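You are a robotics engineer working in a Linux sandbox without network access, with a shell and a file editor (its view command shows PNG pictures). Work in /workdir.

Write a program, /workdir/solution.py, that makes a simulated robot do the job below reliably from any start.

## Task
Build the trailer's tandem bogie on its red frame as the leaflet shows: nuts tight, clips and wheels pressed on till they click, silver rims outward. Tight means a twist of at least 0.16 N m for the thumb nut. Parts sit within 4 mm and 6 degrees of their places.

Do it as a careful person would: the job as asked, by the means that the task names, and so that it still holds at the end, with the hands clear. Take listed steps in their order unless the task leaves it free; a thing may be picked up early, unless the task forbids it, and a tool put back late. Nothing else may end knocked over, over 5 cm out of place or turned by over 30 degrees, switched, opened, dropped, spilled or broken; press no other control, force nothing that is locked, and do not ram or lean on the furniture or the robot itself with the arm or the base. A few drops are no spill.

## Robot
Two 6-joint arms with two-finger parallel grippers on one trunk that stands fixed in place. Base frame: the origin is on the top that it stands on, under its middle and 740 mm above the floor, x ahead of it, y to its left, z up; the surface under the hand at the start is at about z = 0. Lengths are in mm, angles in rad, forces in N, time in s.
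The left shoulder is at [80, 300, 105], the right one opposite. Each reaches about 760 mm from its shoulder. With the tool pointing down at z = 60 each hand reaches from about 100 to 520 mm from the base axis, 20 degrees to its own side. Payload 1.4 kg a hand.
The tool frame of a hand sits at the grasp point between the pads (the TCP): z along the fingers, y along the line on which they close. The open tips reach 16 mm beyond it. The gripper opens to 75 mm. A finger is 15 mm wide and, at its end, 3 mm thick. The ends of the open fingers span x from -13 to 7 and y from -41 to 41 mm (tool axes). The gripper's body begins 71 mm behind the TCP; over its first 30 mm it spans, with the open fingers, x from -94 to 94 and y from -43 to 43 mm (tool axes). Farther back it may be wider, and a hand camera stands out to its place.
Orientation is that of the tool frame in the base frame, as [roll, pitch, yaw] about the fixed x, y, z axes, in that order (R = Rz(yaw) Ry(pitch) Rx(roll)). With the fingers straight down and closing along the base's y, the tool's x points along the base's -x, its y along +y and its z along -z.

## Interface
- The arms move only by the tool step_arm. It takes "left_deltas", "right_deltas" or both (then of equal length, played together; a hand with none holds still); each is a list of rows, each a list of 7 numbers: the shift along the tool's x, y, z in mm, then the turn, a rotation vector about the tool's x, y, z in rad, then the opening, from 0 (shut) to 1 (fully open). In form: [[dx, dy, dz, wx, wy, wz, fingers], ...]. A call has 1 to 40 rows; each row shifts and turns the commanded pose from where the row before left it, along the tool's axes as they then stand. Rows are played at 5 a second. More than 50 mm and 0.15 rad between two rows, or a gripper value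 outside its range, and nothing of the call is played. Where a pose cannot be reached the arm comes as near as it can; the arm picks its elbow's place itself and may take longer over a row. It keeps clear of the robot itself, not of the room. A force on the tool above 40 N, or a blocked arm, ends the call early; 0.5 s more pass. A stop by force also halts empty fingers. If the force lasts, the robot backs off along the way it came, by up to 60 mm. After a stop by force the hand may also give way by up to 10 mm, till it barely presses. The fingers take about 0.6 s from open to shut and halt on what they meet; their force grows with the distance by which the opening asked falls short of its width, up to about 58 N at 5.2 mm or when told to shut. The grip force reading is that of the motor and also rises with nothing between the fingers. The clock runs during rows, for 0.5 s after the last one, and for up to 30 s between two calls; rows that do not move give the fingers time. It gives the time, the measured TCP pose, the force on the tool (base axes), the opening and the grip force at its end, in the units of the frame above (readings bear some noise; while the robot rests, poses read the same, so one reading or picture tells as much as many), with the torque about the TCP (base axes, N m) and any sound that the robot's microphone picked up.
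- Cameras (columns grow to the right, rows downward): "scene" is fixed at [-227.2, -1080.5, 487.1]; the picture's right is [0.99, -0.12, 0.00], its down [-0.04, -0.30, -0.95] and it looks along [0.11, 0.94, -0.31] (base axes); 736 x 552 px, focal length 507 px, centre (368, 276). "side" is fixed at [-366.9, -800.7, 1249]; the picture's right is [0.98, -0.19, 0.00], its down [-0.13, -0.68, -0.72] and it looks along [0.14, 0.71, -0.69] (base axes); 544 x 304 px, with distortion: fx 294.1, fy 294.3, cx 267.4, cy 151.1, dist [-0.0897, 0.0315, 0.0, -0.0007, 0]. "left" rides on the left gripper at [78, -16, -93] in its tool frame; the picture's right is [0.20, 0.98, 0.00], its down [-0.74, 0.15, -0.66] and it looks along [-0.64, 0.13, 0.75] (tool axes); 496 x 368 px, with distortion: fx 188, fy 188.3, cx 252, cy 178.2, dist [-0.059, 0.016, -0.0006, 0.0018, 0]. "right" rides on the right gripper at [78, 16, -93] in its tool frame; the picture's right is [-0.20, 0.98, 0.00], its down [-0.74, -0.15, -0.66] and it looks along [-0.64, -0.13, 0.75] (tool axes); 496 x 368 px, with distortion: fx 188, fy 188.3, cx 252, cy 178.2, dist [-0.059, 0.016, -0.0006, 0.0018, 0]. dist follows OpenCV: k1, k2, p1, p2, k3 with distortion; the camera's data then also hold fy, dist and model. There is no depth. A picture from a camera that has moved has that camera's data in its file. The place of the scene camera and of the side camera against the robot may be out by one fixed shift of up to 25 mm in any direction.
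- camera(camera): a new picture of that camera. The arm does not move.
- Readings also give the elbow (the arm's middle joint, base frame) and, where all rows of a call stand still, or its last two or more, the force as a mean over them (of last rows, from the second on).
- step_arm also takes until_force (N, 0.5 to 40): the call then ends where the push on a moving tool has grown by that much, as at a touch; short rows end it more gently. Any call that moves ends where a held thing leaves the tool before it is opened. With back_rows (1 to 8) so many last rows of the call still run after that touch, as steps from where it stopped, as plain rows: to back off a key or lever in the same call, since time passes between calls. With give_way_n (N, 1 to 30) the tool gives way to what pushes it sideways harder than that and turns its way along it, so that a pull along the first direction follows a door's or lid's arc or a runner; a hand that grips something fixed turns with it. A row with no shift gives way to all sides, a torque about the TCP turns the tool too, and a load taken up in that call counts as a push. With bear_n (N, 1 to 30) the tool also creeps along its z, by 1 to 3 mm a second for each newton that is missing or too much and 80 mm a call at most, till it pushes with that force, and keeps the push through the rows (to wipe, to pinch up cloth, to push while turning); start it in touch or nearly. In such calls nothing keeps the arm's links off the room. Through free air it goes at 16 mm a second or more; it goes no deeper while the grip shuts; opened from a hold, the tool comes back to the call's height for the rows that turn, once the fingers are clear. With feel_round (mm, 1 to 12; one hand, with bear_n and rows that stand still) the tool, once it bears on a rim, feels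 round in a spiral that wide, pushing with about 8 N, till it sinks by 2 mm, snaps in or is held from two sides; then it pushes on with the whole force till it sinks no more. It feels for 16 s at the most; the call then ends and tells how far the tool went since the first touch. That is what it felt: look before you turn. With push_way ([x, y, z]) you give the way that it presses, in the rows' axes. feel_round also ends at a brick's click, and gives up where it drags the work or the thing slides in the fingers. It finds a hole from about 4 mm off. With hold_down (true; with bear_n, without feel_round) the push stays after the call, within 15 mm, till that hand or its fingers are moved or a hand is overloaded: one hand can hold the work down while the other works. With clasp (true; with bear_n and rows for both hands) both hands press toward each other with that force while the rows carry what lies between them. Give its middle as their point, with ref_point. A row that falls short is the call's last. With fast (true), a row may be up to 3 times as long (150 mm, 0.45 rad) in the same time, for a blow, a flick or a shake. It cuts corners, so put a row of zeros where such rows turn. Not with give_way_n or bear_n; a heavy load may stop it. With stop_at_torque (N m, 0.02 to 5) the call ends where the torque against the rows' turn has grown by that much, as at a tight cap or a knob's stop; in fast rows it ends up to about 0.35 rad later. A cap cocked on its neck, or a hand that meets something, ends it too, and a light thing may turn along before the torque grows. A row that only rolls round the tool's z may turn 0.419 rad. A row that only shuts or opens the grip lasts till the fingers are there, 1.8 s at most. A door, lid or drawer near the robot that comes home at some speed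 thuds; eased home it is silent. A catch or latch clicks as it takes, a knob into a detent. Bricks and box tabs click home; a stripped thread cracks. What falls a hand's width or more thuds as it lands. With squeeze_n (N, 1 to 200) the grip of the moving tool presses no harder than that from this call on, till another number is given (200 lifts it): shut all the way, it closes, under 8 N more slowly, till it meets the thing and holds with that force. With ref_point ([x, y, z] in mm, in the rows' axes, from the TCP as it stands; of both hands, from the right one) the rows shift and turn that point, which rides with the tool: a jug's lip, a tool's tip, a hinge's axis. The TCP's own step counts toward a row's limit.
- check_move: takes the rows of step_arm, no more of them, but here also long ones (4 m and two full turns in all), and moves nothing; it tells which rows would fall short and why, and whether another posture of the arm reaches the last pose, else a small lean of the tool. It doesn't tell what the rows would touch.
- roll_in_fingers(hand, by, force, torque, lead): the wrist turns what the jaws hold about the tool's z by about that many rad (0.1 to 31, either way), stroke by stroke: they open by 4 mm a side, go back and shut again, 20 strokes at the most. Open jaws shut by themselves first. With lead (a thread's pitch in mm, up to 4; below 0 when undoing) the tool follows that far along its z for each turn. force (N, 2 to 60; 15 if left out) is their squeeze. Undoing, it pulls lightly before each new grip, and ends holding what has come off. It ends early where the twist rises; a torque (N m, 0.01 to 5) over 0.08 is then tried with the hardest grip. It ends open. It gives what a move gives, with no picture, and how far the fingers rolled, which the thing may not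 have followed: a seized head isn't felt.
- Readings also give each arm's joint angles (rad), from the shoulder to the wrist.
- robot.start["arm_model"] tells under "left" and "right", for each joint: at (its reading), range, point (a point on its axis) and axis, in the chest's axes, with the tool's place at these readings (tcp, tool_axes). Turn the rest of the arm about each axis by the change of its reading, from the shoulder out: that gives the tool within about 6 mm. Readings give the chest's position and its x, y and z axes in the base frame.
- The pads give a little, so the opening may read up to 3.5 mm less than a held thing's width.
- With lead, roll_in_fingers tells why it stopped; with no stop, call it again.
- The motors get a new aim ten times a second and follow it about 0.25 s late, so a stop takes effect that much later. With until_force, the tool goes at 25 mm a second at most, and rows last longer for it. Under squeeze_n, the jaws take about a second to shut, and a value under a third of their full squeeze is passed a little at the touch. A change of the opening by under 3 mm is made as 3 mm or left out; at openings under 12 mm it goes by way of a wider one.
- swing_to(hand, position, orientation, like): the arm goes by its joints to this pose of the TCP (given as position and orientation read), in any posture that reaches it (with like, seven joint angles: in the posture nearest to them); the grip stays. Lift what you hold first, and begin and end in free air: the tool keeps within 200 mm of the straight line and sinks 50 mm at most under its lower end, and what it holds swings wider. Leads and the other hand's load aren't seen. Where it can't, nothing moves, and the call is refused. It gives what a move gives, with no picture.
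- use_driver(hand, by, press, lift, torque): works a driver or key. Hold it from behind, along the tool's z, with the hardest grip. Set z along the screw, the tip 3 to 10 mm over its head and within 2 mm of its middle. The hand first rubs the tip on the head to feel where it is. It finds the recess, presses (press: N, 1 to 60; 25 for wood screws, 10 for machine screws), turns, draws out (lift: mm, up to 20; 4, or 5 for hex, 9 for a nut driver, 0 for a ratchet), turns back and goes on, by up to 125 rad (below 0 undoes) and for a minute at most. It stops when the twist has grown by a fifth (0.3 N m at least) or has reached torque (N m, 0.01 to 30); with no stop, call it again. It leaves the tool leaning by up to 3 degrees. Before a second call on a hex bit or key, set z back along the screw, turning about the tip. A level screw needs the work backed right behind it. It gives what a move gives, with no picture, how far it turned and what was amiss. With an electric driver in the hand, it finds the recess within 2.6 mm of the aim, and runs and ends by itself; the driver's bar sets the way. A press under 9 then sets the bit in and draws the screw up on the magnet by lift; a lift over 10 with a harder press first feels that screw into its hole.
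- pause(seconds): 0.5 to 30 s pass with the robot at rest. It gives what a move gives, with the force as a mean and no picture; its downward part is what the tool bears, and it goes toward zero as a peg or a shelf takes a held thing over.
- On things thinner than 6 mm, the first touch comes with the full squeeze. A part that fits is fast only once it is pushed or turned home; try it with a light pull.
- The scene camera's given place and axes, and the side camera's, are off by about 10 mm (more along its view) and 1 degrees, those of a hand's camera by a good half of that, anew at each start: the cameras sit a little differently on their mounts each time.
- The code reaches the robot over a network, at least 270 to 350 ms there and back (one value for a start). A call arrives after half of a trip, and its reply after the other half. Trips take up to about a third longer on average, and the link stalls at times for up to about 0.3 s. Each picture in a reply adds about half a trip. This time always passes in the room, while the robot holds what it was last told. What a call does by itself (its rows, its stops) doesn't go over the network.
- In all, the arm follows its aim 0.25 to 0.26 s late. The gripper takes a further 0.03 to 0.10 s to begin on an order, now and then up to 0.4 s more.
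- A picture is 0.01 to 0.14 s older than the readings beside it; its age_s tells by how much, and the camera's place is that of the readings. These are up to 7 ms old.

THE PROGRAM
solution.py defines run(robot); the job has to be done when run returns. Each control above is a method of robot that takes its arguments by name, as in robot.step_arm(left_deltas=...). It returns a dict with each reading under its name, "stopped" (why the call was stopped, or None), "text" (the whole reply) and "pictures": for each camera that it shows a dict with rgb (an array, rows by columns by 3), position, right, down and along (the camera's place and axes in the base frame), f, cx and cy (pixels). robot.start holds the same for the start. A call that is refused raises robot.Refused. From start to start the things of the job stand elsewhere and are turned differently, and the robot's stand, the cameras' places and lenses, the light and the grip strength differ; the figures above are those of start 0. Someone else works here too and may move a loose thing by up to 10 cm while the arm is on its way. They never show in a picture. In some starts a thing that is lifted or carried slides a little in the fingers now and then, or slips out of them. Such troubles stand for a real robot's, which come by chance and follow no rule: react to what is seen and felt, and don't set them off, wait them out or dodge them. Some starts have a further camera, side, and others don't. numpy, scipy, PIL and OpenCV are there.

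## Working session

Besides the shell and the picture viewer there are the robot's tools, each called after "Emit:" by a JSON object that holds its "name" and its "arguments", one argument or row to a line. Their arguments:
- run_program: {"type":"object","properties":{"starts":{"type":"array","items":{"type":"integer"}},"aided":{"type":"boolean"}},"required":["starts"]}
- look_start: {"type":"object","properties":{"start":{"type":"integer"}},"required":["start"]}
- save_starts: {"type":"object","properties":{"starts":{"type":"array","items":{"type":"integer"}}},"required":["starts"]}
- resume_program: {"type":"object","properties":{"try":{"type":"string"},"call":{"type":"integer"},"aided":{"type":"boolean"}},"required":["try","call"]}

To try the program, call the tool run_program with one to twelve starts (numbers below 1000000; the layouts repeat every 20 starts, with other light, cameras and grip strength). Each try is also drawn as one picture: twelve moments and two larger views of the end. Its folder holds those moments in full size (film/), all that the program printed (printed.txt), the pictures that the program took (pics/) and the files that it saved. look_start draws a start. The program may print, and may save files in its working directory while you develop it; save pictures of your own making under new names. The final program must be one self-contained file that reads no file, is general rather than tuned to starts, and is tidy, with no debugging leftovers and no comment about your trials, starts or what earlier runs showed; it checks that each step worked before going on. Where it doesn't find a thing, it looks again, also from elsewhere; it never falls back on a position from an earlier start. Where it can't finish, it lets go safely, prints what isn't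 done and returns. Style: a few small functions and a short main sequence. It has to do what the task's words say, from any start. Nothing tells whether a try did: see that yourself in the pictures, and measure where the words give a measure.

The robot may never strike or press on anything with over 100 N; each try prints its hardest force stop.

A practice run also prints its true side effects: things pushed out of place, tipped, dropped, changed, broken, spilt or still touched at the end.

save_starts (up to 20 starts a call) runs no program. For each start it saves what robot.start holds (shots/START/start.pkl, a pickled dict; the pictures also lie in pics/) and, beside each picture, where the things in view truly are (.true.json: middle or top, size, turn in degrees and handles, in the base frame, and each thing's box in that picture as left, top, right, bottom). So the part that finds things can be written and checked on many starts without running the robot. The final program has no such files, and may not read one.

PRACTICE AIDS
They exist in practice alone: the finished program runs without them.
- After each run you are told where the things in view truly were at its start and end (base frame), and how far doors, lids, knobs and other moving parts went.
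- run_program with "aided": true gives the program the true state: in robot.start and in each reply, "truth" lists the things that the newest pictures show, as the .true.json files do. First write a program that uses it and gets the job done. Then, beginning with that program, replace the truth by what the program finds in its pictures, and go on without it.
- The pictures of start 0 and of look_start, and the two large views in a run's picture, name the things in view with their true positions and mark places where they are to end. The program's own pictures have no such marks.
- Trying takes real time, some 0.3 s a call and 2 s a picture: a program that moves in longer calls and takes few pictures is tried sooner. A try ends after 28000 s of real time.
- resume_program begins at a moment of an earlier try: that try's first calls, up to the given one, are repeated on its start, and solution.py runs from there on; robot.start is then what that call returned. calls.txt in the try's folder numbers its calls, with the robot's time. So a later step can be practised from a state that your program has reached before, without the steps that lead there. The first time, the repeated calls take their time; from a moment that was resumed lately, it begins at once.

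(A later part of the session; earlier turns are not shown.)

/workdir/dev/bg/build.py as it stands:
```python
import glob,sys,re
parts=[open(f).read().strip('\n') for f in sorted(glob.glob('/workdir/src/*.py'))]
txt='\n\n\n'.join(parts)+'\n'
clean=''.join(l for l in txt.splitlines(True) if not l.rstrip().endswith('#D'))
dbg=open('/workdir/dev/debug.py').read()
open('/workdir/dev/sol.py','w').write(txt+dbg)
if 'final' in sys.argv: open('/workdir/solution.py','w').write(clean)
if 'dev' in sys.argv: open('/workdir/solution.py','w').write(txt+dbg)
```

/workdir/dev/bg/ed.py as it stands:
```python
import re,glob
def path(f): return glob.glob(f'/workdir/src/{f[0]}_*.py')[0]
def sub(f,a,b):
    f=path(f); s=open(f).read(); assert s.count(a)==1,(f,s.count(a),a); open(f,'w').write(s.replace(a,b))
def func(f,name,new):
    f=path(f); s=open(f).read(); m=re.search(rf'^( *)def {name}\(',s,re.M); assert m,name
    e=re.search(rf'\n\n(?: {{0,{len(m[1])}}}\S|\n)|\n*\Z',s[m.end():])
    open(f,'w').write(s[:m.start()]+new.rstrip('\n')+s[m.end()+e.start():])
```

```bash
cd /workdir; cat src/j_steps.py
```

```text
# ---------------------------------------------------------------- looking, picking, mounting

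def look_round(bench, arm, point, radius, sides):
    """Pictures of a place from about these sides."""
    bench.use(arm)
    views = []
    for side in sides:
        tool = viewpoint(bench, arm, point, radius, unit(Z + side), views)
        with shunning(bench, arm, tool):
            arm.travel(bench.room(), tool, None if arm.part else WIDEST)
        views.append(arm.look())
    return views


@contextmanager
def shunning(bench, arm, tool):
    """Keeps the arm away, from now on, from a pose at which a step goes wrong."""
    try:
        yield
    except Trouble:
        bench.shunned.append((arm, tool))
        raise


def lose(bench, part):
    """Gives up what was known of a part's place."""
    bench.parts.remove(part)
    bench.last_seen = place(part.pose) * [1, 1, 0]
    for arm in bench.arms:
        arm.part = None if arm.part is part else arm.part
    raise Trouble(f"the {part.kind.name} isn't where it was")


def dismiss(bench, part):
    """Takes what looked like a part for something else."""
    bench.mistaken.append((WASHER.shape, part.pose))
    lose(bench, part)


def search(bench, kind):
    """Looks for a missing part: round where it was last seen, or else over the whole table."""
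    point, bench.last_seen = bench.last_seen, None
    if point is not None:
        views = look_round(bench, bench.nearest_arm(point), point, 140, (.5 * Y, -.5 * Y, -.5 * X, .5 * X))
    else:
        views = []
        for arm in bench.arms:
            bench.use(arm)
            for q in mirrored(arm, SURVEY + RNG.uniform(-4, 4, SURVEY.shape) * [1, 0, 0, 0, 0, 1] * DEG):
                with suppress(Trouble):
                    arm.travel(bench.room(), arm.tool(q), 0)
                views.append(arm.look())
    bench.search(kind, views)
    bench.forget([(kind.shape, part.pose) for part in bench.loose(kind)])
    log("searched", kind.name, [(show(part.pose), round(part.quality, 2)) for part in bench.loose(kind)])  #D
    if point is None and not bench.loose(kind):
        bench.mistaken = []


def inspect(bench, arm, part):
    """Takes a part's pose from close by."""
    kind, point = part.kind, place(part.pose)
    side = unit(part.pose[:3, 2 if kind is WHEEL else 0] * [1, 1, 0] + .01 * Y) * (1.3 if kind is WHEEL else .8)
    sides = [side, -side] + [np.cross(Z, side) * np.sign(np.cross(side, Z) @ point)] * (kind.shape.radius < 20)
    views, screens = look_round(bench, arm, point, kind.shape.radius, sides), bench.near(point, part)
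    found = Part(kind, *presence(kind.shape, part.pose, views, screens, doubts((2, 2, .3), (.2, .2, 3))))
    if kind is not WHEEL or found.quality < .45:
        found = study(part, views, screens)
    log("inspect", kind.name, arm.side, show(found.pose), round(found.quality, 2), place(found.pose) - point)  #D
    at_seat = (length(place(bench.frame @ kind.seats[bench.free_seats(kind)]) - place(found.pose)) < 20).any()
    if not distinct([found], [] if at_seat else bench.things(part), .42):
        dismiss(bench, part)
    part.pose = found.pose @ FLIP if kind is WHEEL and found.pose[:3, 2] @ part.pose[:3, 2] < 0 else found.pose
    if kind is WHEEL:
        turn_silver_up(part, views, screens)
        if part.silver < .4:
            turn_silver_up(part, look_round(bench, arm, point, 90, (3 * side, -3 * side)), screens)
    part.quality = 1
    part.seen_by.append(arm)


def pick(bench, arm, part, tool, grasp):
    """Grips a loose part."""
    kind, grip, screens = part.kind, inv(part.pose) @ tool, bench.near(place(part.pose), part)
    hover = shift(max(apply(part.pose, kind.shape.corners)[:, 2].max() + 28 - tool[2, 3], 25) * Z) @ tool
    arm.travel(bench.room(), hover, grasp.width + CLEARANCE)
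    arm.settle(hover, 2)
    for view in views_of(place(part.pose), [arm.look()], screens, 1):
        doubt = doubts((1.5, 1.5, .6), (.5, .5, .1 if kind.round and abs(part.pose[2, 2]) > .9 else 2))
        T, quality = presence(kind.shape, part.pose, [view], screens, doubt)
        log("hover", kind.name, round(quality, 2), difference(T, part.pose)[:3], difference(T, part.pose)[3:] / DEG, show(tool))  #D
        if quality > .3:
            part.pose, tool = T, T @ grip
        elif not part.tries:
            part.tries = 1
            raise Trouble(f"the {kind.name} has moved")
    left = arm.creep(tool, -Z, 7)
    if left > kind.play[0]:
        raise Trouble("the fingers met something")
    arm.settle(shift(max(left, 0) * Z) @ tool, 1.2, 3)
    planned = inv(grip @ shift(PAD) @ turn(X, -grasp.slant) @ shift(-PAD))
    held = nudge(planned, difference(inv(arm.pose) @ part.pose, inv(grip)) * [1, 0, 1, 0, 1, 0])
    arm.grip(0)
    log("gripped", round(left, 1), arm.opening, difference(held, planned)[:3])  #D
    if not grasp.width - (9 if grasp.slant else 4) < arm.opening < grasp.width + 1.5:
        if kind is AXLE and grasp.width < arm.opening < 15:
            part.pose, part.seen_by = part.pose @ turn(Z, 30 * DEG), [arm]
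        arm.grip(grasp.width + CLEARANCE)
        raise Trouble(f"the grip on the {kind.name} is wrong")
    arm.part, arm.held, arm.taken, arm.grasp, part.tries = part, held, held, grasp, 0


def fetch(bench, kind):
    """Picks up the next part of a kind; returns the arm that holds it."""
    while bench.loose(kind):
        part, arm, tool, grasp = choose_pick(bench, kind)
        if tool is None:
            part.tries += 1
            if part.tries > 2:
                dismiss(bench, part)
        elif arm in part.seen_by:
            bench.use(arm)
            part.seen_by = []
            with shunning(bench, arm, tool):
                pick(bench, arm, part, tool, grasp)
            return arm
        inspect(bench, arm, part)
    raise Trouble(f"no {kind.name} is to be seen")


def seek_frame(bench, arm):
    """Takes the frame's pose anew, from several sides."""
    views = look_round(bench, arm, place(bench.frame), 170, (.5 * Y, -.5 * Y, -.5 * X))
    bogie, rough = bench.bogie(), find_frame(views)
    starts = [bench.frame, rough if rough[:3, 0] @ bench.frame[:3, 0] > 0 else rough @ turn(Z, np.pi)]
    starts += [climb(bogie, T, views, doubts((8, 8, 2), (2, 2, 4))) for T in starts]
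    fits = [refine([(bogie, view) for view in views], T, doubts((9, 9, .5), (.2, .2, 4)), lying(*T[:2, 3], heading(T[:, 0])),
                   (7, 5, 4, 3, 2, 2), load_of(arm)) for T in starts]
    T, share, _ = max(fits, key=lambda fit: fit[1])
    log("sought", [round(fit[1], 2) for fit in fits], difference(T, bench.frame)[:3], difference(T, bench.frame)[3:] / DEG)  #D
    if share > .35:
        bench.frame_sought = bench.step
        bench.move_frame(T)


def load_of(arm):
    return [(arm.part.kind.shape, arm.pose @ arm.held)] if arm.part else []


def locate_frame(bench, arm, view):
    """The frame's pose as this picture has it; where that is in doubt, the frame is sought anew."""
    sightings, doubt = [(bench.bogie(), view)], doubts((3, 3, 1.2), (.3, .3, 1.5))
    screens = load_of(arm) + [(p.kind.shape, p.pose) for p in bench.parts if not p.checked and p is not arm.part
                              and length(place(p.pose) - place(bench.frame)) < 230]
    T, share, _ = refine(sightings, bench.frame, doubt, None, (6, 4, 3, 2), screens)
    if share < .62:
        starts = [T, *nudge(bench.frame, box((-6, 0, 6), (-6, 0, 6)) @ np.eye(6)[:2])]
        T, share = best_fit(sightings, starts, doubt, bench.frame, screens, .006)
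    move = difference(T, bench.frame) * [1, 1, 0, 0, 0, 1]
    log("frame", round(share, 2), difference(T, bench.frame)[:3], difference(T, bench.frame)[3:] / DEG)  #D
    if share < .43 + .17 * ramp(length(move / doubts(1, .5)), 4, 8) and bench.step > bench.frame_sought + 1:
        seek_frame(bench, arm)
        raise Trouble("the frame may have moved")
    bench.move_frame(nudge(bench.frame, move * .7 * ramp(share, .5, .65)))
    return T if share > .4 else bench.frame


def reach_in(bench, arm, grip, opening, play=4):
    """Lowers the hand to a tool pose that is given from the frame; returns the frame's pose as the hand sees it."""
    bench.use(arm)
    over = shift(max(88 - grip[2, 3], 24) * Z)
    with shunning(bench, arm, bench.frame @ grip):
        arm.travel(bench.room(), over @ bench.frame @ grip, opening)
        frame = locate_frame(bench, arm, arm.look())
        arm.settle(over @ frame @ grip)
        if arm.creep(frame @ grip, -Z, 5) > play:
            raise Trouble("the fingers met something")
    return frame


def make_room(bench):
    """Drags the bare frame a little way, if the wheels would have no room where it stands."""
    site = choose_site(bench)
    if site is not None:
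        arm, grip = choose_hold(bench, site)
        reach_in(bench, arm, grip, 28)
        arm.grip(0)
        grip = inv(bench.frame) @ arm.pose
        left = arm.creep(site @ grip, unit(place(site @ grip) - place(arm.pose)), 8)
        arm.relax()
        T = arm.pose @ inv(grip)
        log("dragged", round(left, 1), arm.opening, arm.force, difference(T, site)[:3], difference(T, site)[3:] / DEG)  #D
        bench.move_frame(lying(*T[:2, 3], heading(T[:, 0])))
        arm.grip(28)
        seek_frame(bench, arm)


def measure_load(arm, view):
    """Takes from a picture how the part sits in the fingers; a small one's distance counts in full once it has slid."""
    shape, own, near = arm.part.kind.shape, copy(view), np.arange(-6, 7, 3)
    own.pose = arm.mount
    starts = [climb(shape, arm.held, [own], doubts((3, .2, 2), (.1, 7, .1))), *shift(box(near, [0], near)) @ arm.held]
    toll = .012 if shape is WHEEL.shape else .02
    T, share = best_fit([(shape, own)], starts, doubts((3, .3, 3), (.5, 3, .5)), arm.held, toll=toll)
    log("load", round(share, 2), difference(T, arm.held)[:3], difference(T, arm.held)[3:] / DEG, arm.opening)  #D
    slide, sight = place(T) - place(arm.taken), unit(place(T) - place(arm.mount))
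    trust = max(ramp(shape.radius, 0, 45), ramp(length(np.cross(slide, sight)), 1.5, 3))
    arm.held = shift((trust - 1) * (slide @ sight) * sight) @ T


def check_load(bench, arm, gone=False):
    """Notices when the part has left the fingers."""
    if arm.part and (gone or arm.opening < 4):
        arm.part.pose = arm.pose @ arm.held
        lose(bench, arm.part)


def let_go(bench, arm):
    part, arm.part = arm.part, None
    arm.relax()
    part.pose = arm.pose @ arm.held
    arm.grip(arm.grasp.width + CLEARANCE)
    return part


def lay_down(bench, arm):
    """Lets go just above the table, where the part comes to rest."""
    part = let_go(bench, arm)
    part.pose = levelled(part.kind, part.pose)
    arm.rise(bench.room())


def set_down(bench, arm, tool):
    """Lays the held part on the table, to be gripped anew."""
    kind, hover = arm.part.kind, shift(25 * Z) @ tool
    arm.travel(bench.room(), hover)
    check_load(bench, arm)
    measure_load(arm, arm.look())
    arm.settle(hover, 2)
    lowest = min(bottom(kind.shape, tool @ arm.held), apply(tool, finger_points(arm.grasp.width + CLEARANCE))[:, 2].min())
    arm.creep(shift(-(lowest + 1) * Z) @ tool, -Z, 4)
    lay_down(bench, arm)


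def lies_flat(part):
    return part.kind is WHEEL and abs(part.pose[2, 2]) > .75


def stand_up(bench, wheel):
    """Stands a flat wheel on its tread. It is too wide to be gripped, but wedges between the open fingers."""
    arm, tool, tipping = choose_tipping(bench, wheel)
    bench.use(arm)
    wheel.seen_by = []
    with shunning(bench, arm, tool):
        arm.travel(bench.room(), shift(35 * Z) @ tool, WIDEST)
        arm.settle(shift(35 * Z) @ tool, 1.5)
        if arm.creep(tool, -Z, 7) > 5:
            raise Trouble("the fingers met something")
        arm.settle(tool, 1.2, 3)
        arm.creep(tool @ shift(13 * X), tool[:3, 0], 3)
        arm.grip(0, 12)
        log("wedged", arm.opening)  #D
        arm.part, arm.held, arm.grasp = wheel, inv(tool @ shift(9 * X)) @ wheel.pose, Grip(WIDEST, False, 0)
        arm.taken, wheel.bound = arm.held, bench.free_seats(WHEEL)[0]
        arm.travel(bench.room(), tipping[0])
        check_load(bench, arm)
    arm.follow(arm.solved(tipping[1:]))
    lay_down(bench, arm)


def line_up(bench, arm, goal, away):
    """Holds the part off its goal on the frame, by pictures of both; returns the tool pose for the goal."""
    tool = bench.frame @ goal @ inv(arm.held)
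    for _ in range(3):
        arm.settle(shift(away) @ tool, 1.5)
        check_load(bench, arm)
        view = arm.look()
        measure_load(arm, view)
        tool, before = locate_frame(bench, arm, view) @ goal @ inv(arm.held), tool
        if length(place(tool) - place(before)) < 4:
            break
    return tool


def lead_in(bench, arm, seat, tool):
    """Brings the held part on to its seat as far as it goes without force, feeling for the way if need be."""
    kind, goal = arm.part.kind, inv(bench.frame) @ tool @ arm.held
    raised = length(place(goal) - place(kind.seats[seat]))
    out, reach = unit(entry(kind, bench.frame @ goal)), kind.entry - raised
    arm.travel(bench.room(), shift(out * reach) @ tool)
    for offsets in (0, 2.2, -2.2), (0, 4.4, -4.4, 2j, -2j), (0, 3 + 2j, 3 - 2j, -3 + 2j, -3 - 2j, 6.6, -6.6):
        tool, back = line_up(bench, arm, goal, out * reach), reach
        across = unit(np.cross(place(tool @ arm.held) - place(tool @ arm.mount), out))
        for offset in offsets:
            aimed = shift(offset.real * np.cross(out, across) + offset.imag * across) @ tool
            arm.settle(shift(out * back) @ aimed)
            left = arm.creep(aimed, -out, 3)
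            log("led in", kind.name, seat, offset, round(left + raised, 1), difference(arm.pose, aimed)[:3], arm.force, show(tool))  #D
            if left + raised < kind.play[1]:
                return
            arm.relax()
            back = min(left + 6, reach)
            caught = arm.creep(shift(out * back) @ aimed, out, 3) > 3
            if caught:
                log("caught")  #D
                return
        arm.creep(shift(out * reach) @ tool, out, 6)
    arm.grasp = arm.grasp._replace(mounts=False)
    raise Trouble(f"the {kind.name} doesn't go on")


def deliver(bench, arm):
    """Takes the held part to its seat, or to a stop on the way."""
    seat, tool = choose_drop(bench, arm)
    with shunning(bench, arm, tool):
        if seat is None:
            return set_down(bench, arm, tool)
        arm.sounds = ""
        lead_in(bench, arm, seat, tool)
    part = let_go(bench, arm)
    part.seat, part.tries, part.fast = seat, 0, "snap" in arm.sounds
    bench.move_frame(bench.frame)


# ---------------------------------------------------------------- fastening and checking

def meets_twist(arm, path, torque):
    """Turns the hand along a path; returns whether a twist of that much stopped it."""
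    try:
        arm.follow(path, stop_at_torque=torque)
    except Trouble as trouble:
        if "torque" not in str(trouble):
            raise
        return True
    return False


def screw(bench, nut):
    """Turns a nut down its stud, stroke by stroke, and at last slowly with a hard grip; returns whether it is tight."""
    arm, tools = choose_stroke(bench, nut)
    grips, down, wide = inv(bench.frame) @ shift(2 * Z) @ tools, False, NUT.widths[0] + CLEARANCE
    for stroke in range(8 * 48 // len(tools) + 2):
        if stroke % 4 == 0:
            tools = reach_in(bench, arm, grips[0], wide) @ grips
        path = arm.solved(tools)
        arm.settle(tools[0], 1.2, 3)
        arm.grip(0, 200 if down else 20)
        if arm.opening < 18:
            arm.grip(wide)
            return False
        slowly = np.linspace(path[:-1], path[1:], 4, axis=1)[:6, 1:].reshape(-1, 6)
        opening, start = arm.opening, arm.pose  #D
        stopped = meets_twist(arm, slowly, .3) if down else meets_twist(arm, path[1:], .15)
        log("stroke", down, stopped, round(length(untwist(inv(start) @ arm.pose)[3:]) / DEG), opening, arm.opening, arm.torque, arm.force, difference(arm.pose @ shift(PAD), start @ shift(PAD))[:3])  #D
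        arm.relax()
        arm.grip(wide)
        if down and stopped:
            return True
        down = stopped
        arm.follow(path[length(path - arm.q).argmin()::-1])
    return False


def press(bench, clip):
    """Presses a clip home with the shut fingertips, harder and harder; returns whether it clicked."""
    arm, grip = choose_press(bench, clip)
    arm.sounds = ""
    tool = reach_in(bench, arm, shift(-5 * Z) @ grip, 0, 10) @ shift(-5 * Z) @ grip
    for force in (22, 28, 33, 37, 44):
        if "snap" not in arm.sounds and length(difference(arm.pose @ shift(TIP), tool @ shift(TIP))[:3]) < 8:
            log("press", force, difference(arm.pose @ shift(TIP), tool @ shift(TIP))[:3], arm.force)  #D
            with suppress(Trouble):
                arm.press(-force * Z, TIP)
    log("pressed", difference(arm.pose @ shift(TIP), tool @ shift(TIP))[:3], arm.sounds)  #D
    return "snap" in arm.sounds


def pinch(bench, wheel):
    """Presses a wheel home between the fingers, against the spring; returns whether it clicked."""
    arm, grip = choose_pinch(bench, wheel)
    arm.sounds = ""
    reach_in(bench, arm, grip, WIDEST)
    for squeeze in (25, 25, 35, 35, 45, 45, 200, 200):
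        if "snap" not in arm.sounds:
            arm.grip(0, squeeze)
            log("pinched", squeeze, arm.opening, arm.sounds)  #D
    arm.grip(WIDEST)
    return "snap" in arm.sounds


FASTENINGS = {NUT: screw, CLIP: press, WHEEL: pinch}


def sits(bench, part, seat, view, slack):
    """Whether a picture shows a part within some slack of its seat, rather than farther out or elsewhere."""
    kind, screens = part.kind, bench.near(place(seat), part)
    poses = shift(np.outer([*range(0, slack + 1, 3), slack + 6], unit(entry(kind, seat)))) @ seat
    *within, (_, beyond) = fits = [presence(kind.shape, T, [view], screens, doubts(1.5, 1.5)) for T in poses]
    log("SEATED", kind.name, part.seat, *[(round(float(q), 2), difference(T, seat)[:3].round().tolist()) for T, q in fits])  #D
    return any(quality > max(.48 if kind in (WASHER, CLIP) else .34, beyond - .06) and length(difference(T, expected) / doubts((5, 5, 3.5), 6)) < 1
               for (T, quality), expected in zip(within, poses))


def check_seated(bench, part, slack):
    """Looks whether a part sits on its seat, in doubt from two more sides; if not, it is loose."""
    arm, kind = bench.busy, part.kind
    arm.rise(bench.room())
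    for side in (None, .7 * bench.frame[:3, 0], -.7 * bench.frame[:3, 0]):
        view = arm.look() if side is None else look_round(bench, arm, place(part.pose), kind.shape.radius, [side])[0]
        if sits(bench, part, locate_frame(bench, arm, view) @ kind.seats[part.seat], view, slack):
            return
    if not part.fast:
        part.seat = None
        raise Trouble(f"the {kind.name} isn't on its seat")


def secure(bench, part):
    """Fastens a part that has been put on, if need be, and checks it. A clip that doesn't click at once is put on anew."""
    fasten = FASTENINGS.get(part.kind)
    if fasten and not part.fast and part.tries < 3:
        if part.tries:
            check_seated(bench, part, 6)
        part.fast, part.tries = fasten(bench, part), part.tries + 1
        if not part.fast:
            part.seat = None if part.kind is CLIP and part.tries == 1 else part.seat
            raise Trouble(f"the {part.kind.name} isn't fast")
    check_seated(bench, part, 0)
    part.checked = True


# ---------------------------------------------------------------- the job

def advance(bench, kind):
    """Takes the next step with the parts of a kind."""
    if bench.busy and bench.busy.part:
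        return deliver(bench, bench.busy)
    for part in sorted(bench.parts, key=lambda part: KINDS.index(part.kind)):
        if part.seat is not None and not part.checked:
            return secure(bench, part)
    if not bench.loose(kind):
        search(bench, kind)
    for wheel in filter(lies_flat, bench.loose(kind)):
        if wheel.tries < 6:
            wheel.tries += bool(wheel.seen_by)
            return stand_up(bench, wheel) if wheel.seen_by else inspect(bench, bench.nearest_arm(place(wheel.pose)), wheel)
    deliver(bench, fetch(bench, kind))


def recover(bench, arm, trouble):
    """Takes the strain off an arm after a step has gone wrong, and lifts it clear."""
    with suppress(Trouble):
        arm.relax()
        check_load(bench, arm, "left the tool" in str(trouble))
    with suppress(Trouble):
        if not arm.part and arm.fingers < arm.opening - 2:
            arm.grip(arm.opening + CLEARANCE)
        arm.rise(bench.room())


def heed_pop(bench, arm):
    """After a pop, the clip nearest to the hand has to be pressed home again."""
    point, arm.popped = arm.popped, None
    clips = [part for part in bench.parts if part.kind is CLIP and part.fast]
    if point is not None and clips:
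        clip = min(clips, key=lambda clip: length(place(clip.pose) - point))
        clip.fast, clip.checked, clip.tries = False, False, 1
        log("POPPED", clip.seat)  #D


def attempt(bench, step, *arguments):
    """Takes a step; returns whether it worked."""
    bench.step += 1
    checkpoint(bench, (bench.unfinished() or [WHEEL])[0])  #D
    try:
        step(bench, *arguments)
        return True
    except Trouble as trouble:
        log("TROUBLE", trouble)  #D
        if bench.busy:
            recover(bench, bench.busy, trouble)
        troubled()  #D
        return False
    finally:
        for arm in bench.arms:
            heed_pop(bench, arm)


def check_rims(bench):
    """Looks at the wheels from both sides of the bogie; one that shows its dark side doesn't count as done."""
    for wheels in WHEEL.seats.reshape(2, 2, 4, 4):
        T = bench.frame @ wheels.mean(0)
        view = look_round(bench, bench.nearest_arm(place(T)), place(T), 130, [3 * T[:3, 2]])[0]
        for part in bench.parts:
            if part.kind is WHEEL and part.checked and part.pose[:3, 2] @ T[:3, 2] > 0:
                log("rim", part.seat, round(shine(part.pose, view, []), 2))  #D
                part.fast = part.fast and shine(part.pose, view, []) > -.2


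def withdraw(bench):
    """Lays down what is still held, and parks the arms."""
    arm = bench.busy
    if arm and arm.part:
        arm.grasp = arm.grasp._replace(mounts=False)
        deliver(bench, arm)
    bench.use(None)


def run(robot):
    bench = Bench(robot)
    any(attempt(bench, make_room) for _ in range(3))
    while bench.unfinished() and bench.step < 110:
        attempt(bench, advance, bench.unfinished()[0])
    attempt(bench, check_rims)
    any(attempt(bench, withdraw) for _ in range(5))
    undone = bench.unfinished() + [part.kind for part in bench.parts if part.kind in FASTENINGS and not part.fast]
    print("Not done: " + ", ".join(kind.name + "s" for kind in KINDS if kind in undone) if undone else "The bogie is built.")
```

```bash
cd /workdir; cat src/g_motion.py src/h_bench.py
```

```text
# ---------------------------------------------------------------- moving

class Trouble(Exception):
    """A step didn't work."""


STIFFNESS = np.array([80, 80, 80, 10, 10, 10]) * 1000
PLAY = np.array([.25, .72, .6, .5, .47, .36]) * DEG
PARKED = np.array([[60, -300, 0], [40, -230, 360]])
POLE = (0 * Z, np.array([-84, 0, 400]), 43), (0 * Z, 42 * Z, 78)
HAND_CORNERS = np.array([(x, y * s, z) for x, y, z in ((-77, 44, -68), (-2, 51, -76), (0, 43, 0), (-44, 0, -172))
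                         for s in (-1, 1)])
RISES = np.array([0, 2, 6, 12, 20, 30, 45, 60, 80, 100, 125])


def subdivided(path):
    """The joint angles along a path, near enough to one another for a row each."""
    out = [path[:1]]
    for a, b in zip(path, path[1:]):
        poses = forward(np.linspace(a, b, 9))
        steps = 8 * untwist(inv(poses[:-1]) @ poses[1:])
        rows = max(length(steps[:, :3]).max() / 35, length(steps[:, 3:]).max() / .14, abs(b - a).max() / .14)
        out.append(np.linspace(a, b, int(rows) + 2)[1:])
    return np.concatenate(out)


class Arm(Mechanism):
    """One arm of the robot. Friction leaves each joint behind its aim, so the aim leads by the joint's play."""

    def __init__(self, robot, side):
        super().__init__(side)
        self.robot, self.fingers, self.sounds, self.play = robot, WIDEST, "", PLAY
        self.part = self.held = self.taken = self.grasp = self.popped = None
        self.note(robot.start)
        self.aim = self.read

    @property
    def pose(self):
        return self.tool(self.q)

    def note(self, reply):
        self.read, self.q = self.read_joints(reply)
        self.opening, self.force, self.torque = (reply[f"{self.side}_{key}"] for key in ("opening", "force", "wrist_torque"))
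        self.listen(reply)

    def listen(self, reply):
        """Gathers the sounds; a pop that isn't from pulling at a clip is noted with the hand's place."""
        heard = str(reply.get("heard", ""))
        self.sounds += heard
        if "pop" in heard and not (self.part and self.part.kind is CLIP):
            self.popped = place(self.pose)

    def command(self, aims, **options):
        """Takes the motors' aim through these joint angles."""
        aims = np.clip(aims, LOWER + .015, UPPER - .015)
        poses = forward(subdivided(np.array([self.aim, *aims])))
        rows = np.c_[untwist(inv(poses[:-1]) @ poses[1:]), np.full(len(poses) - 1, self.fingers / WIDEST)]
        for k in range(0, len(rows), 40):
            try:
                reply = self.robot.step_arm(**{self.side + "_deltas": rows[k:k + 40].tolist()}, **options)
            except self.robot.Refused as refusal:
                raise Trouble(refusal)
            self.note(reply)
            if reply["stopped"] or "out of reach" in reply["text"] or "now the measured" in reply["text"]:
                self.aim_here(reply)
                raise Trouble(reply["stopped"] or "the arm fell short")
        self.aim = aims[-1]

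    def aim_here(self, reply):
        """After a stop the motors' aim isn't known, so it is set to where the arm stands."""
        self.aim = self.read
        position, orientation, like = (reply[f"{self.side}_{key}"] for key in ("position", "orientation", "joint angles"))
        with suppress(self.robot.Refused):
            self.note(self.robot.swing_to(hand=self.side, position=position, orientation=orientation, like=like))
        log("resync", difference(forward(self.read), forward(self.aim))[:3], leeway(self.read) / DEG)  #D

    def follow(self, path, **options):
        """Takes the joints through these angles, and learns their play from those that end on the move."""
        lead, aims = self.aim - self.read, []
        for before, q in zip([self.q, *path], path):
            way = np.sign(q - before)
            sag = lead - lead.clip(-1.3 * self.play, 1.3 * self.play)
            moving = sag + way * np.maximum(way * (lead - sag), .75 * self.play)
            lead = np.where(abs(q - before) > .07 * DEG, moving, sag + .7 * (lead - sag))
            aims.append(q + self.read - self.q + lead)
        self.command(aims, **options)
        play = (way * (self.aim - self.read)).clip(0, 3 * PLAY)
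        self.play = self.play + .08 * (play - self.play) * (way * (self.q - before) > .6 * DEG)
        log("play", self.side, (self.play / DEG).round(2).tolist(), np.where(way * (self.q - before) > .6 * DEG, way * (self.aim - self.read) / DEG, np.nan).round(2).tolist(), way, level=4)  #D

    def relax(self):
        """Stops pressing."""
        self.command(np.linspace(self.aim, self.read, 4)[1:])

    def grip(self, opening, squeeze=200):
        self.fingers = min(opening, WIDEST)
        self.command([self.aim], squeeze_n=squeeze)

    def look(self):
        reply = self.robot.camera(camera=self.side)
        self.listen(reply)
        keep_picture(self, reply)  #D
        return View(self, reply["pictures"][self.side], self.q, self.opening)

    def solved(self, T):
        q = self.joints(T)
        if (leeway(q) < 0).any():
            raise Trouble("a pose is out of reach")
        return q

    def settle(self, T, within=.8, tries=6):
        """Corrects till the pads are where a tool pose puts them."""
        for _ in range(tries):
            miss = difference(self.pose @ shift(PAD), T @ shift(PAD))
            if length(miss[:3]) < within and length(miss[3:]) < within * DEG:
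                break
            self.follow([self.solved(T)])
        log("settle", _, miss[:3], miss[3:] / DEG, level=2)  #D

    def creep(self, T, way, step):
        """Goes straight along a direction to a tool pose, by small steps till it stalls; returns what is left."""
        left, limit = [np.inf] * 3 + [(place(T) - place(self.pose)) @ way], min(way @ self.force, 0) - 17
        while left[-1] > .7 and left[-1] < left[-4] - 1 and way @ self.force > limit:
            self.follow([self.solved(shift(-way * max(left[-1] - step, 0)) @ T)])
            left.append((place(T) - place(self.pose)) @ way)
            log("creep", round(left[-1], 1), difference(self.pose, T)[:3] + way * left[-1], self.force, level=3)  #D
        return left[-1]

    def press(self, force, point):
        """Pushes with a point of the tool by a force that grows, stays a while and goes again."""
        rates = place((self.tool(self.q + np.eye(6) * 1e-4) - self.pose) @ shift(point)) * 1e4
        self.command(self.read + np.outer([.2, .4, .55, .7, .8, .9, 1, 1, 1, 1, .7, .4, .15, 0], rates @ force / STIFFNESS))

    def folding(self, q):
        """The cost of the hand's coming near its own arm, the parked one or the camera's pole, or over its shoulder."""
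        poses = [self.base @ T for T in chain(q + self.errors[:6])]
        points = apply(poses[-1], np.r_[HAND_CORNERS, [place(self.mount) - 21 * Z]])
        shoulder, elbow = place(poses[1])[..., None, :], place(poses[2])[..., None, :]
        rods = [(shoulder, elbow, 66), (shoulder * [1, 1, 0], shoulder - 35 * Z, 87), (*PARKED * [1, self.sign, 1], 90), *POLE]
        gap = np.min([to_segment(points, a, b) - radius for a, b, radius in rods], 0).min(-1)
        tucked = ramp(q[..., 2], 120 * DEG, 126 * DEG) * ramp(q[..., 3], 72 * DEG, 79 * DEG)
        outward = place(inv(poses[0]) @ poses[4])[..., 0]
        return ((12 - gap).clip(0) / 4) ** 2 + 8 * tucked + (130 - outward).clip(0)

    def strain(self, tools, rise=30):
        """What it costs to take these tool poses and to rise from them; infinite out of reach."""
        q = self.joints(tools)
        margin = np.minimum(leeway(q), leeway(self.joints(shift(rise * Z) @ tools)))
        cost = 4 * ramp(margin, 18 * DEG, 3 * DEG) ** 2 + 6 * (1 + tools[..., 2, 2]) + self.folding(q)
        return np.where(margin > 3 * DEG, cost + 4 * ramp(-self.sign * tools[..., 1, 3], 60, 260), np.inf)

    def extent(self):
        """Points on the hand and on what it holds, in the tool frame."""
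        load = [apply(self.held, self.part.kind.shape.skin(150)[0])] if self.part else []
        return np.concatenate([finger_points(max(self.opening, self.fingers))[::2], BODY_POINTS, *load]).astype(np.float32)

    def riser(self, room, T):
        """The joint angles straight up from a tool pose, till the hand is clear or the arm reaches no higher."""
        needed = 20 - above(room.wide, apply(T, self.extent())).min()
        q = self.joints(shift(RISES[:np.searchsorted(RISES, needed) + 1, None] * Z) @ T)
        return q[np.cumprod(leeway(q) > 2 * DEG) > 0]

    def route(self, room, end):
        """A way by the joints, bent upward as far as the room asks."""
        bends = -abs(RNG.standard_normal((48, 2, 6))) * [0, 1, 1, 1, 0, 0] * np.linspace(0, .5, 48)[:, None, None]
        corners = np.linspace(self.q, end, 7)[[0, 1, 5, 6]] + np.pad(bends, ((0, 0), (1, 1), (0, 0)))
        corners[:, 1:3] = corners[:, 1:3].clip(LOWER + .06, UPPER - .06)
        q = np.concatenate([np.linspace(corners[:, k], corners[:, k + 1], n, axis=1) for k, n in enumerate((9, 26, 9))], 1)
        lack = (20 - above(room.wide, apply(self.tool(q).astype(np.float32), self.extent())).min(-1)).clip(0)
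        trouble = lack + self.folding(q)
        cost = trouble.mean(1) + trouble.max(1) / 4 + abs(np.diff(corners, axis=1)).sum((1, 2)) / 2
        log("route", cost.argmin(), lack[cost.argmin()].max().round(), level=2 if lack[cost.argmin()].max() < 15 else 1)  #D
        return corners[cost.argmin(), 1:]

    def rise(self, room):
        path = self.riser(room, self.pose)[1:]
        if len(path):
            self.follow(path)

    def travel(self, room, T, opening=None):
        """Goes straight up, over everything, and straight down to a tool pose."""
        self.solved(T)
        self.rise(room)
        self.fingers = self.fingers if opening is None else min(opening, WIDEST)
        down = np.r_[[self.joints(T)], self.riser(room, T)[1:]][::-1]
        self.follow([*self.route(room, down[0]), down[0], *down])
# ---------------------------------------------------------------- what is known of the table

SURVEY = np.array([[20, -20, 110, 80, -5, -10], [45, 25, 65, 75, 0, -80], [45, -15, 115, 80, 30, -110],
                   [-20, -30, 120, 65, 0, -80], [-35, -5, 95, 80, 0, -85], [-25, 5, 90, 75, -10, 65],
                   [-40, -15, 85, 80, -45, 90], [-45, 5, 105, 80, -55, 100], [-15, 15, 90, 70, -45, 90],
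                   [25, 0, 110, 55, -35, 100], [35, 20, 75, 75, -10, 100]]) * DEG
PARK = np.array([-70, -20, 112, 80, 0, 0]) * DEG


def mirrored(arm, q):
    """The right arm's joint angles as they are for this arm."""
    return q * [-arm.sign, 1, 1, 1, -arm.sign, -arm.sign]


def retire(arm):
    """Parks an arm that is high over the table."""
    with suppress(Trouble):
        arm.follow(mirrored(arm, np.array([SURVEY[0], PARK])))


def survey(arm):
    """Pictures of the arm's half of the table, the first three with open fingers."""
    views = []
    for k, q in enumerate(SURVEY):
        arm.fingers = WIDEST * (1 if k < 3 else .5 if k < 4 else 0)
        with suppress(Trouble):
            arm.follow([mirrored(arm, q)])
        views.append(arm.look())
    retire(arm)
    return views


class Bench:
    """The arms, the frame, the parts and the heights of everything else."""

    def __init__(self, robot):
        self.arms = Arm(robot, "left"), Arm(robot, "right")
        retire(self.arms[1])
        self.take_in(survey(self.arms[0]) + survey(self.arms[1]))

    def take_in(self, views):
        """Calibrates the arms by the frame, then better by the parts as well, and finds everything."""
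        for arm in self.arms:
            measure_fingers(arm, [view for view in views if view.arm is arm])
        self.shunned, self.mistaken, self.busy, self.last_seen, self.step, self.frame_sought = [], [], None, None, 0, -2
        self.frame, = calibrate(self.arms, views, [(FRAME, find_frame(views))], (doubts(20, 4), doubts(6, 1), doubts(0, 0)))
        self.take_stock(views, (AXLE, SPRING, CLIP, NUT))
        marks = self.things(*[part for part in self.parts if part.kind is WHEEL or part.quality < .5])
        self.frame = calibrate(self.arms, views, marks, (doubts(3, 1), doubts(0, 0)))[0]
        self.take_stock(views, 2 * (WHEEL, AXLE, SPRING, CLIP, NUT, WASHER))
        self.terrain = carve(views)
        self.forget(self.things())
        open_up(self.terrain)
        cradles = [(CRADLE, lying(*wheel.pose[:2, 3], heading(wheel.pose[:, 2]))) for wheel in self.loose(WHEEL)]
        self.terrain = np.maximum(self.terrain, stamp(cradles))
        for part in self.parts:  #D
            log("found", part.kind.name, show(part.pose), round(part.quality, 2), round(part.silver, 2))  #D

    def take_stock(self, views, kinds):
        """Finds the cradled wheels, and then the parts of some kinds."""
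        self.parts = []
        for pair in find_parts(PAIR, views, self.things(), 2):
            middle = shift(CRADLE_FLOOR * Z) @ levelled(PAIR, pair.pose)
            self.parts += [Part(WHEEL, middle @ shift(z * Z), pair.quality + .1) for z in CRADLED]
            log("pair", show(pair.pose), round(pair.quality, 2))  #D
        for kind in kinds:
            self.search(kind, views)

    def forget(self, things):
        """Takes known things and their shadows out of the terrain."""
        for shape, T in things:
            shadow = widened(stamp([(shape, T)]), 20 if shape is WHEEL.shape else 14 if shape is FRAME else 7)
            self.terrain[(shadow > 0) & np.isin(self.terrain, LEVELS)] = 0

    def things(self, *but):
        carried = [arm.part for arm in self.arms] + list(but)
        return [(FRAME, self.frame)] + [(part.kind.shape, part.pose) for part in self.parts if part not in carried]

    def room(self, *but):
        return Room(self.terrain, self.things(*but))

    def near(self, point, but=None):
        """The known things that may hide something near a point."""
        return [(shape, T) for shape, T in self.things(but) if length(place(T) - point) < shape.radius + 90]

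    def bogie(self):
        """The frame with the parts that are known to sit on it."""
        return Assembly([(FRAME, SAME)] + [(p.kind.shape, p.kind.seats[p.seat]) for p in self.parts if p.checked])

    def unfinished(self):
        return [kind for kind in KINDS if sum(p.kind is kind and p.checked for p in self.parts) < len(kind.seats)]

    def loose(self, kind):
        return [part for part in self.parts if part.kind is kind and part.seat is None]

    def free_seats(self, kind):
        return [k for k in range(len(kind.seats)) if not any(p.kind is kind and p.seat == k for p in self.parts)]

    def search(self, kind, views):
        """Adds as many of the missing parts of a kind as the views show; surer ones oust doubtful ones."""
        doubtful = [part for part in self.parts if part.quality < .5]
        wanted = len(kind.seats) - sum(part.kind is kind and part not in doubtful for part in self.parts)
        found = find_parts(kind, views, self.things(*doubtful) + self.mistaken, wanted) if wanted else []
        kept = distinct(found + doubtful, [], 0)
        spare = [part for part in kept if part.kind is kind][wanted:]
        self.parts = [part for part in self.parts if part not in doubtful] + [part for part in kept if part not in spare]
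        for part in self.loose(WHEEL):
            if not part.silver:
                turn_silver_up(part, views, self.near(place(part.pose), part))

    def nearest_arm(self, point):
        return min(self.arms, key=lambda arm: length(place(arm.base) - point))

    def use(self, arm):
        """Parks the other arm."""
        if self.busy not in (None, arm):
            room = self.room()
            self.busy.rise(room)
            self.busy.follow(self.busy.route(room, mirrored(self.busy, PARK)))
        self.busy = arm

    def move_frame(self, T):
        self.frame = T
        for part in self.parts:
            if part.seat is not None:
                part.pose = T @ part.kind.seats[part.seat]
```

```bash
cd /workdir/dev; cat > /tmp/e.py <<'EOF'
from ed import *
sub('j', """    sides = [side, -side] + [np.cross(Z, side) * np.sign(np.cross(side, Z) @ point)] * (kind.shape.radius < 20)
""", """    inward = np.cross(Z, side) * np.sign(np.cross(side, Z) @ point)
    sides = (side, -side, inward) if kind.shape.radius < 20 else (side, -side)
""")
EOF
PYTHONPATH=. python /tmp/e.py; python build.py dev; python undefined.py sol.py | grep -v "unused local"; cd ..; rm -rf src_042; cp -r src src_043; cat src/e_finding.py
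```

```text
unused ['AXLE_HEIGHT', 'PICS', 'os']
# ---------------------------------------------------------------- finding the parts

class Part:
    def __init__(self, kind, pose, quality=1):
        self.kind, self.pose, self.quality = kind, pose, quality
        self.seat = self.bound = None
        self.seen_by, self.silver, self.tries, self.fast, self.checked = [], 0, 0, False, False


def bottom(shape, T):
    return apply(T, shape.corners)[..., 2].min(-1)


def upright(kind, T):
    """For a round part that doesn't lie flat, the same pose with its y axis as steep as it gets."""
    return T @ turn(Z, np.arctan2(-T[2, 0], T[2, 1])) if kind.round and abs(T[2, 2]) < .9 else T


def levelled(kind, T):
    """The nearest pose in which the part stands square on the table."""
    T = upright(kind, T)
    k = abs(T[2, :3]).argmax()
    axis = np.cross(T[:3, k] * np.sign(T[2, k]), Z)
    T = nudge(T, np.r_[0, 0, 0, unit(axis) * np.arcsin(length(axis))])
    return shift(-bottom(kind.shape, T) * Z) @ T


def views_of(point, views, screens, most):
    """The nearest views that show a point."""
    seeing = [view for view in views if view.clear.ravel()[view.cells(apply(inv(view.pose), [point]))[0]]
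              and not any(shape.hides(place(inv(T) @ view.pose), apply(inv(T), [point]))[0] for shape, T in screens)]
    far = np.array([length(place(view.pose) - point) for view in seeing])
    return [seeing[k] for k in np.argsort(far)[:most] if far[k] < 2 * far.min()]


def plausibility(kind, T):
    """Less than 1 for a part that leans, lies in an unusual way, or at the table's borders, where dark things abound."""
    usual = (1 if abs(upright(kind, T)[2, :3]).max() > .9999 else .94) * (1 if kind.round or T[2, 2] > .7 else .97)
    inland = 1 - .3 * ramp(max(-440 - T[1, 3], T[1, 3] - 560, 120 - T[0, 3]), 0, 50)
    return usual * inland * ramp(bottom(kind.shape, T), -12, -4)


def presence(shape, T, views, screens, doubt, expected=None):
    """Fits a pose that is nearly known; returns it with how well edges and paints agree."""
    T, share, _ = refine([(shape, view) for view in views], T, doubt, expected, (4, 3, 2, 2), screens)
    return T, share ** .6 * max(likeness(shape, T[None], views)[0] / len(views), 0) ** .4


def fit_pose(kind, T, views, screens, leaning):
    """Fits a loose part's pose from near T, square on its support or free to lean."""
    level = levelled(kind, T)
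    T = upright(kind, T) if leaning else shift(place(T) - place(level)) @ level
    T, quality = presence(kind.shape, T, views, screens, doubts((9, 9, 2), (6, 6, 20) if leaning else (.01, .01, 20)), level)
    return Part(kind, upright(kind, T), quality * plausibility(kind, T))


def polish(part, views, screens):
    """Fits a part again from poses round its own, lest the fit rest on wrong edges."""
    for size in (3, 1.5):
        starts = nudge(part.pose, RNG.standard_normal((8, 6)) * doubts((size, size, size / 2), (0, 0, size)))
        part = surest([part, *(fit_pose(part.kind, T, views, screens, False) for T in starts)])
    return part


def agreement(part, views, screens):
    """How well a pose agrees with the views if each of them may be out by a little."""
    shape, total = part.kind.shape, 0
    for view in views:
        T = climb(shape, part.pose, [view], doubts(.8, (.1, .1, 1)), 4, 48)
        share = refine([(shape, view)], T, doubts(1, (.1, .1, 2)), None, (3, 2, 2), screens)[1]
        total += share ** .4 * max(likeness(shape, T[None], [view])[0], 0) ** .6
    return total / len(views) * plausibility(part.kind, part.pose)


def study(part, views, screens):
    """The best fit of a part in close views: first of its place, then of the way that it lies there."""
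    kind, radius = part.kind, part.kind.shape.radius
    part = surest(examine(kind, place(part.pose), views, screens, 6 + radius / 8, [part.pose]))
    rivals = [part, *examine(kind, place(part.pose), views, screens, radius / 6)]
    rivals += [polish(rival, views, screens) for rival in rivals[:len(kind.rests) + 1]]
    way = max(rivals, key=lambda rival: agreement(rival, views, screens)).pose
    return surest(rival for rival in rivals if abs(abs(rival.pose[2, 2]) - abs(way[2, 2])) < .01
                  and (kind.round or rival.pose[:3, 2] @ way[:3, 2] > .99))


def surest(parts):
    return max(parts, key=lambda part: part.quality)


def best_guess(kind, rests, point, spread, views, lean=0):
    """The pose near a point or on the table under it, resting in a given way, in which the paints fit best; and how well."""
    count = 200 if kind.shape.radius < 20 and not lean else 600
    poses = turn(Y, RNG.uniform(-lean, lean, count)) @ np.array(rests)[RNG.integers(len(rests), size=count)]
    x, y, z = (point + RNG.uniform(-spread, spread, (count, 3)) * [1, 1, .5]).T
    floor = -bottom(kind.shape, poses)
    z = np.where(np.arange(count) % 2, z.clip(floor - 4), floor + RNG.choice([0, 0, 8], count))
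    poses = lying(x, y, RNG.uniform(0, 2 * np.pi, count), z) @ poses
    T = poses[likeness(kind.shape, poses, views[:4]).argmax()]
    step = np.clip(spread / 3, 1.2, 8)
    T = climb(kind.shape, T, views, doubts((step, step, min(step, 3)), (10 * lean, 10 * lean, 10)), 7, 64)
    return T, likeness(kind.shape, T[None], views)[0] / len(views)


def examine(kind, point, views, screens, spread, guesses=()):
    """Fits of a part that lies in any pose near a point; first those in which it rests square."""
    guesses = [*guesses, *(best_guess(kind, [rest], point, spread, views)[0] for rest in kind.rests)]
    square = [fit_pose(kind, T, views, screens, False) for T in guesses]
    guesses = [part.pose for part in square] + [best_guess(kind, kind.rests, point, spread, views, 1)[0] for _ in range(2)]
    guesses = [climb(kind.shape, T, views, doubts(2 + kind.shape.radius / 25, (16, 16, 5)), 9, 96) for T in guesses]
    return square + [fit_pose(kind, T, views, screens, True) for T in guesses]


SEARCHED = np.stack(np.meshgrid(np.arange(50., 700, 4), np.arange(-560., 640, 4), [0], indexing="ij"), -1)[:, :, 0]


def hot_spots(kind, views, others, most):
    """Where on the table, known parts aside, the views agree on a patch of the part's paint."""
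    points = (SEARCHED + (place(levelled(kind, kind.rests[0])) + 3 * Z)).astype(np.float32)
    total, weight = 0, 1e-6
    for view in views:
        seen = apply(inv(view.pose).astype(np.float32), points)
        cells = view.cells(seen)
        w = view.clear.ravel()[cells] / (seen ** 2).sum(-1)
        total, weight = total + w * (view.maps[kind.paint].ravel()[cells] + 100.) / 200, weight + w
    blur = np.ptp(kind.shape.corners, axis=0).min() / 12 + .5
    share = total / weight * (above(widened(stamp([(s, T) for s, T in others if s is not FRAME]), 4), SEARCHED) == 0)
    evidence = cv2.GaussianBlur(share, (0, 0), blur) - cv2.GaussianBlur(share, (0, 0), 4 * blur)
    reach = int(kind.shape.radius / 8) * 2 + 3
    peaks = (evidence == cv2.dilate(evidence, np.ones((reach, reach)))) & (evidence > .04)
    return points[peaks][np.argsort(-evidence[peaks])][:most].astype(float)


def find_parts(kind, views, others, most):
    """The parts of a kind that the views show, the surest first; others are the (shape, pose) of known things."""
    screens = [(shape, T) for shape, T in others if shape.radius > 40]
    rough = []
    for point in hot_spots(kind, views, others, 30):
        seeing = views_of(point, views, screens, 6)
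        for _ in range(3 if len(seeing) > 1 else 0):
            T, fit = best_guess(kind, kind.rests, point, kind.shape.radius * .55, seeing)
            rough.append(Part(kind, T, fit * plausibility(kind, T)))
    found = []
    for part in distinct(rough, others, .17)[:most + 7]:
        seeing = views_of(place(part.pose), views, screens, 8)
        found += [surest(examine(kind, place(part.pose), seeing, screens, kind.shape.radius / 5))] if seeing else []
    return distinct([part for part in found if bottom(kind.shape, part.pose) < 30], others, .33)[:most]


def distinct(parts, others, least):
    """Those parts of some quality that lie neither in a known thing nor in a surer part."""
    kept = []
    for part in sorted(parts, key=lambda part: -part.quality):
        shape, taken = part.kind.shape, others + [(other.kind.shape, other.pose) for other in kept]
        if part.quality > least and not any(overlap(shape, part.pose, *other) for other in taken):
            kept.append(part)
    return kept


def overlap(shape, T, other, pose):
    """Whether a good part of one body lies within another."""
    if length(place(T) - place(pose)) < min(shape.radius, other.radius) / 2:
        return True
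    return (other.depth(apply(inv(pose) @ T, shape.skin(400)[0])) > -1.5).mean() > .2


HUB, TYRE = lathe((9, 13), (13, 13), (17, 13), sides=16), lathe((27, 13), (31, 13))


def shine(T, view, screens):
    """A picture's evidence that the hub on a wheel's +z side is the silver one, by how it stands out from the tyre."""
    facing, tones = unit(place(inv(T) @ view.pose))[2], []
    for points in apply(T, HUB), apply(T, TYRE):
        cells = view.cells(apply(inv(view.pose), points))
        seen = view.clear.ravel()[cells] & (points[:, 2] > min(T[2, 3] - 24, 24))
        for shape, pose in screens:
            seen &= ~shape.hides(place(inv(pose) @ view.pose), apply(inv(pose), points), -3)
        if seen.sum() < 25:
            return 0
        tones.append(np.log(view.rgb.reshape(-1, 3)[cells[seen]].mean(1) + 6))
    contrast = np.percentile(tones[0], 80) - np.median(tones[1])
    return ramp(facing, .25, .55) * np.clip(contrast - min(.1 + 1.05 * facing, .8), -.4, .4)


def turn_silver_up(part, views, screens):
    """Turns a wheel's pose so that its z points out of the silver rim, by these views and, less so, by earlier ones."""
    evidence = sum(shine(part.pose, view, screens) - shine(part.pose @ FLIP, view, screens) for view in views)
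    log("shine", round(evidence, 2), round(part.silver, 2), show(part.pose))  #D
    evidence += min(part.silver, 1) * .6
    part.pose, part.silver = part.pose if evidence >= 0 else part.pose @ FLIP, abs(evidence)
```

Emit:
{"name": "run_program", "arguments": {
  "starts": [42,54],
  "aided": true
}}

```text
start 42: the program ran to its end; ended at 2139 s after 1115 calls; force stops 0; side effects: none; picture: runs/043_start42/film.png
truly, at the start (base frame, mm): bogie frame middle [191.0, -101.0, 35.0], turned 16.0 degrees; clamp washer middle [318.0, 317.0, 4.0], turned 103.0 degrees; leaf spring middle [548.0, 223.0, 11.0], turned 125.0 degrees; clamp washer middle [358.0, 182.0, 4.0], turned -116.0 degrees; axle middle [362.0, -305.0, 23.0], turned -100.0 degrees; axle middle [357.0, -108.0, 16.0], turned 78.0 degrees; thumb nut middle [420.0, -134.0, 6.0], turned 89.0 degrees; thumb nut middle [286.0, 69.0, 6.0], turned 108.0 degrees; trailer wheel middle [173.0, 142.0, 50.0], turned -64.0 degrees; trailer wheel middle [238.0, -292.0, 50.0], turned -115.0 degrees; trailer wheel middle [198.0, 90.0, 50.0], turned -64.0 degrees; trailer wheel middle [214.0, -345.0, 50.0], turned -115.0 degrees; axle clip middle [420.0, 19.0, 7.0], turned -99.0 degrees; axle clip middle [465.0, 264.0, 7.0], turned -171.0 degrees; axle clip middle [374.0, 89.0, 7.0], turned -29.0 degrees; axle rest middle [386.0, -309.0, 13.0], turned -100.0 degrees
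truly, at the end (base frame, mm): bogie frame middle [191.0, -101.0, 35.0], turned 16.0 degrees; leaf spring middle [223.0, -91.0, 51.0], turned -164.0 degrees; clamp washer middle [223.0, -92.0, 56.0], turned -4.0 degrees; leaf spring middle [158.0, -110.0, 51.0], turned 16.0 degrees; clamp washer middle [157.0, -110.0, 56.0], turned 117.0 degrees; axle middle [207.0, -150.0, 57.0], turned -164.0 degrees; axle middle [178.0, -51.0, 57.0], turned 16.0 degrees; thumb nut middle [158.0, -110.0, 65.0], turned 40.0 degrees; thumb nut middle [223.0, -92.0, 65.0], turned 30.0 degrees; trailer wheel middle [109.0, -71.0, 57.0], turned 106.0 degrees; trailer wheel middle [247.0, -30.0, 57.0], turned -74.0 degrees; trailer wheel middle [137.0, -170.0, 57.0], turned 106.0 degrees; trailer wheel middle [276.0, -131.0, 57.0], turned 106.0 degrees; axle clip middle [144.0, -60.0, 60.0], turned -164.0 degrees; axle clip middle [209.0, -41.0, 60.0], turned 16.0 degrees; axle clip middle [172.0, -160.0, 60.0], turned -164.0 degrees
The bogie is built.
cpu 183 calls 1115 troubles 3

start 54: the program ran to its end; ended at 2091 s after 1152 calls; force stops 0; side effects: none; picture: runs/043_start54/film.png
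truly, at the start (base frame, mm): bogie frame middle [198.0, -22.0, 35.0], turned 178.0 degrees; leaf spring middle [324.0, 462.0, 11.0], turned 177.0 degrees; clamp washer middle [425.0, 161.0, 8.0], turned -85.0 degrees; leaf spring middle [506.0, 360.0, 13.0], turned 82.0 degrees; axle middle [348.0, 2.0, 16.0], turned -85.0 degrees; axle middle [393.0, -308.0, 16.0], turned -36.0 degrees; thumb nut middle [246.0, 194.0, 6.0], turned 5.0 degrees; thumb nut middle [321.0, 180.0, 6.0], turned 71.0 degrees; trailer wheel middle [256.0, 312.0, 50.0], turned -117.0 degrees; trailer wheel middle [345.0, -151.0, 50.0], turned -74.0 degrees; trailer wheel middle [230.0, 260.0, 50.0], turned -117.0 degrees; trailer wheel middle [361.0, -206.0, 50.0], turned -74.0 degrees; axle clip middle [465.0, 482.0, 7.0], turned -89.0 degrees; axle clip middle [352.0, 294.0, 7.0], turned -39.0 degrees; axle clip middle [489.0, 275.0, 17.0], turned 88.0 degrees; axle clip middle [572.0, 330.0, 7.0], turned 41.0 degrees
truly, at the end (base frame, mm): bogie frame middle [198.0, -22.0, 35.0], turned 178.0 degrees; leaf spring middle [164.0, -21.0, 51.0], turned -1.0 degrees; clamp washer middle [232.0, -23.0, 56.0], turned -52.0 degrees; leaf spring middle [232.0, -22.0, 51.0], turned -1.0 degrees; axle middle [201.0, 31.0, 57.0], turned -1.0 degrees; axle middle [199.0, -74.0, 57.0], turned -1.0 degrees; thumb nut middle [232.0, -23.0, 65.0], turned -105.0 degrees; thumb nut middle [164.0, -21.0, 65.0], turned -133.0 degrees; trailer wheel middle [273.0, 29.0, 57.0], turned 88.0 degrees; trailer wheel middle [127.0, -72.0, 57.0], turned 89.0 degrees; trailer wheel middle [129.0, 33.0, 57.0], turned -91.0 degrees; trailer wheel middle [271.0, -75.0, 57.0], turned -91.0 degrees; axle clip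 middle [231.0, -74.0, 60.0], turned 179.0 degrees; axle clip middle [233.0, 30.0, 60.0], turned 176.0 degrees; axle clip middle [163.0, -73.0, 60.0], turned 178.0 degrees; axle clip middle [165.0, 31.0, 60.0], turned -2.0 degrees
The bogie is built.
cpu 204 calls 1152 troubles 1
```

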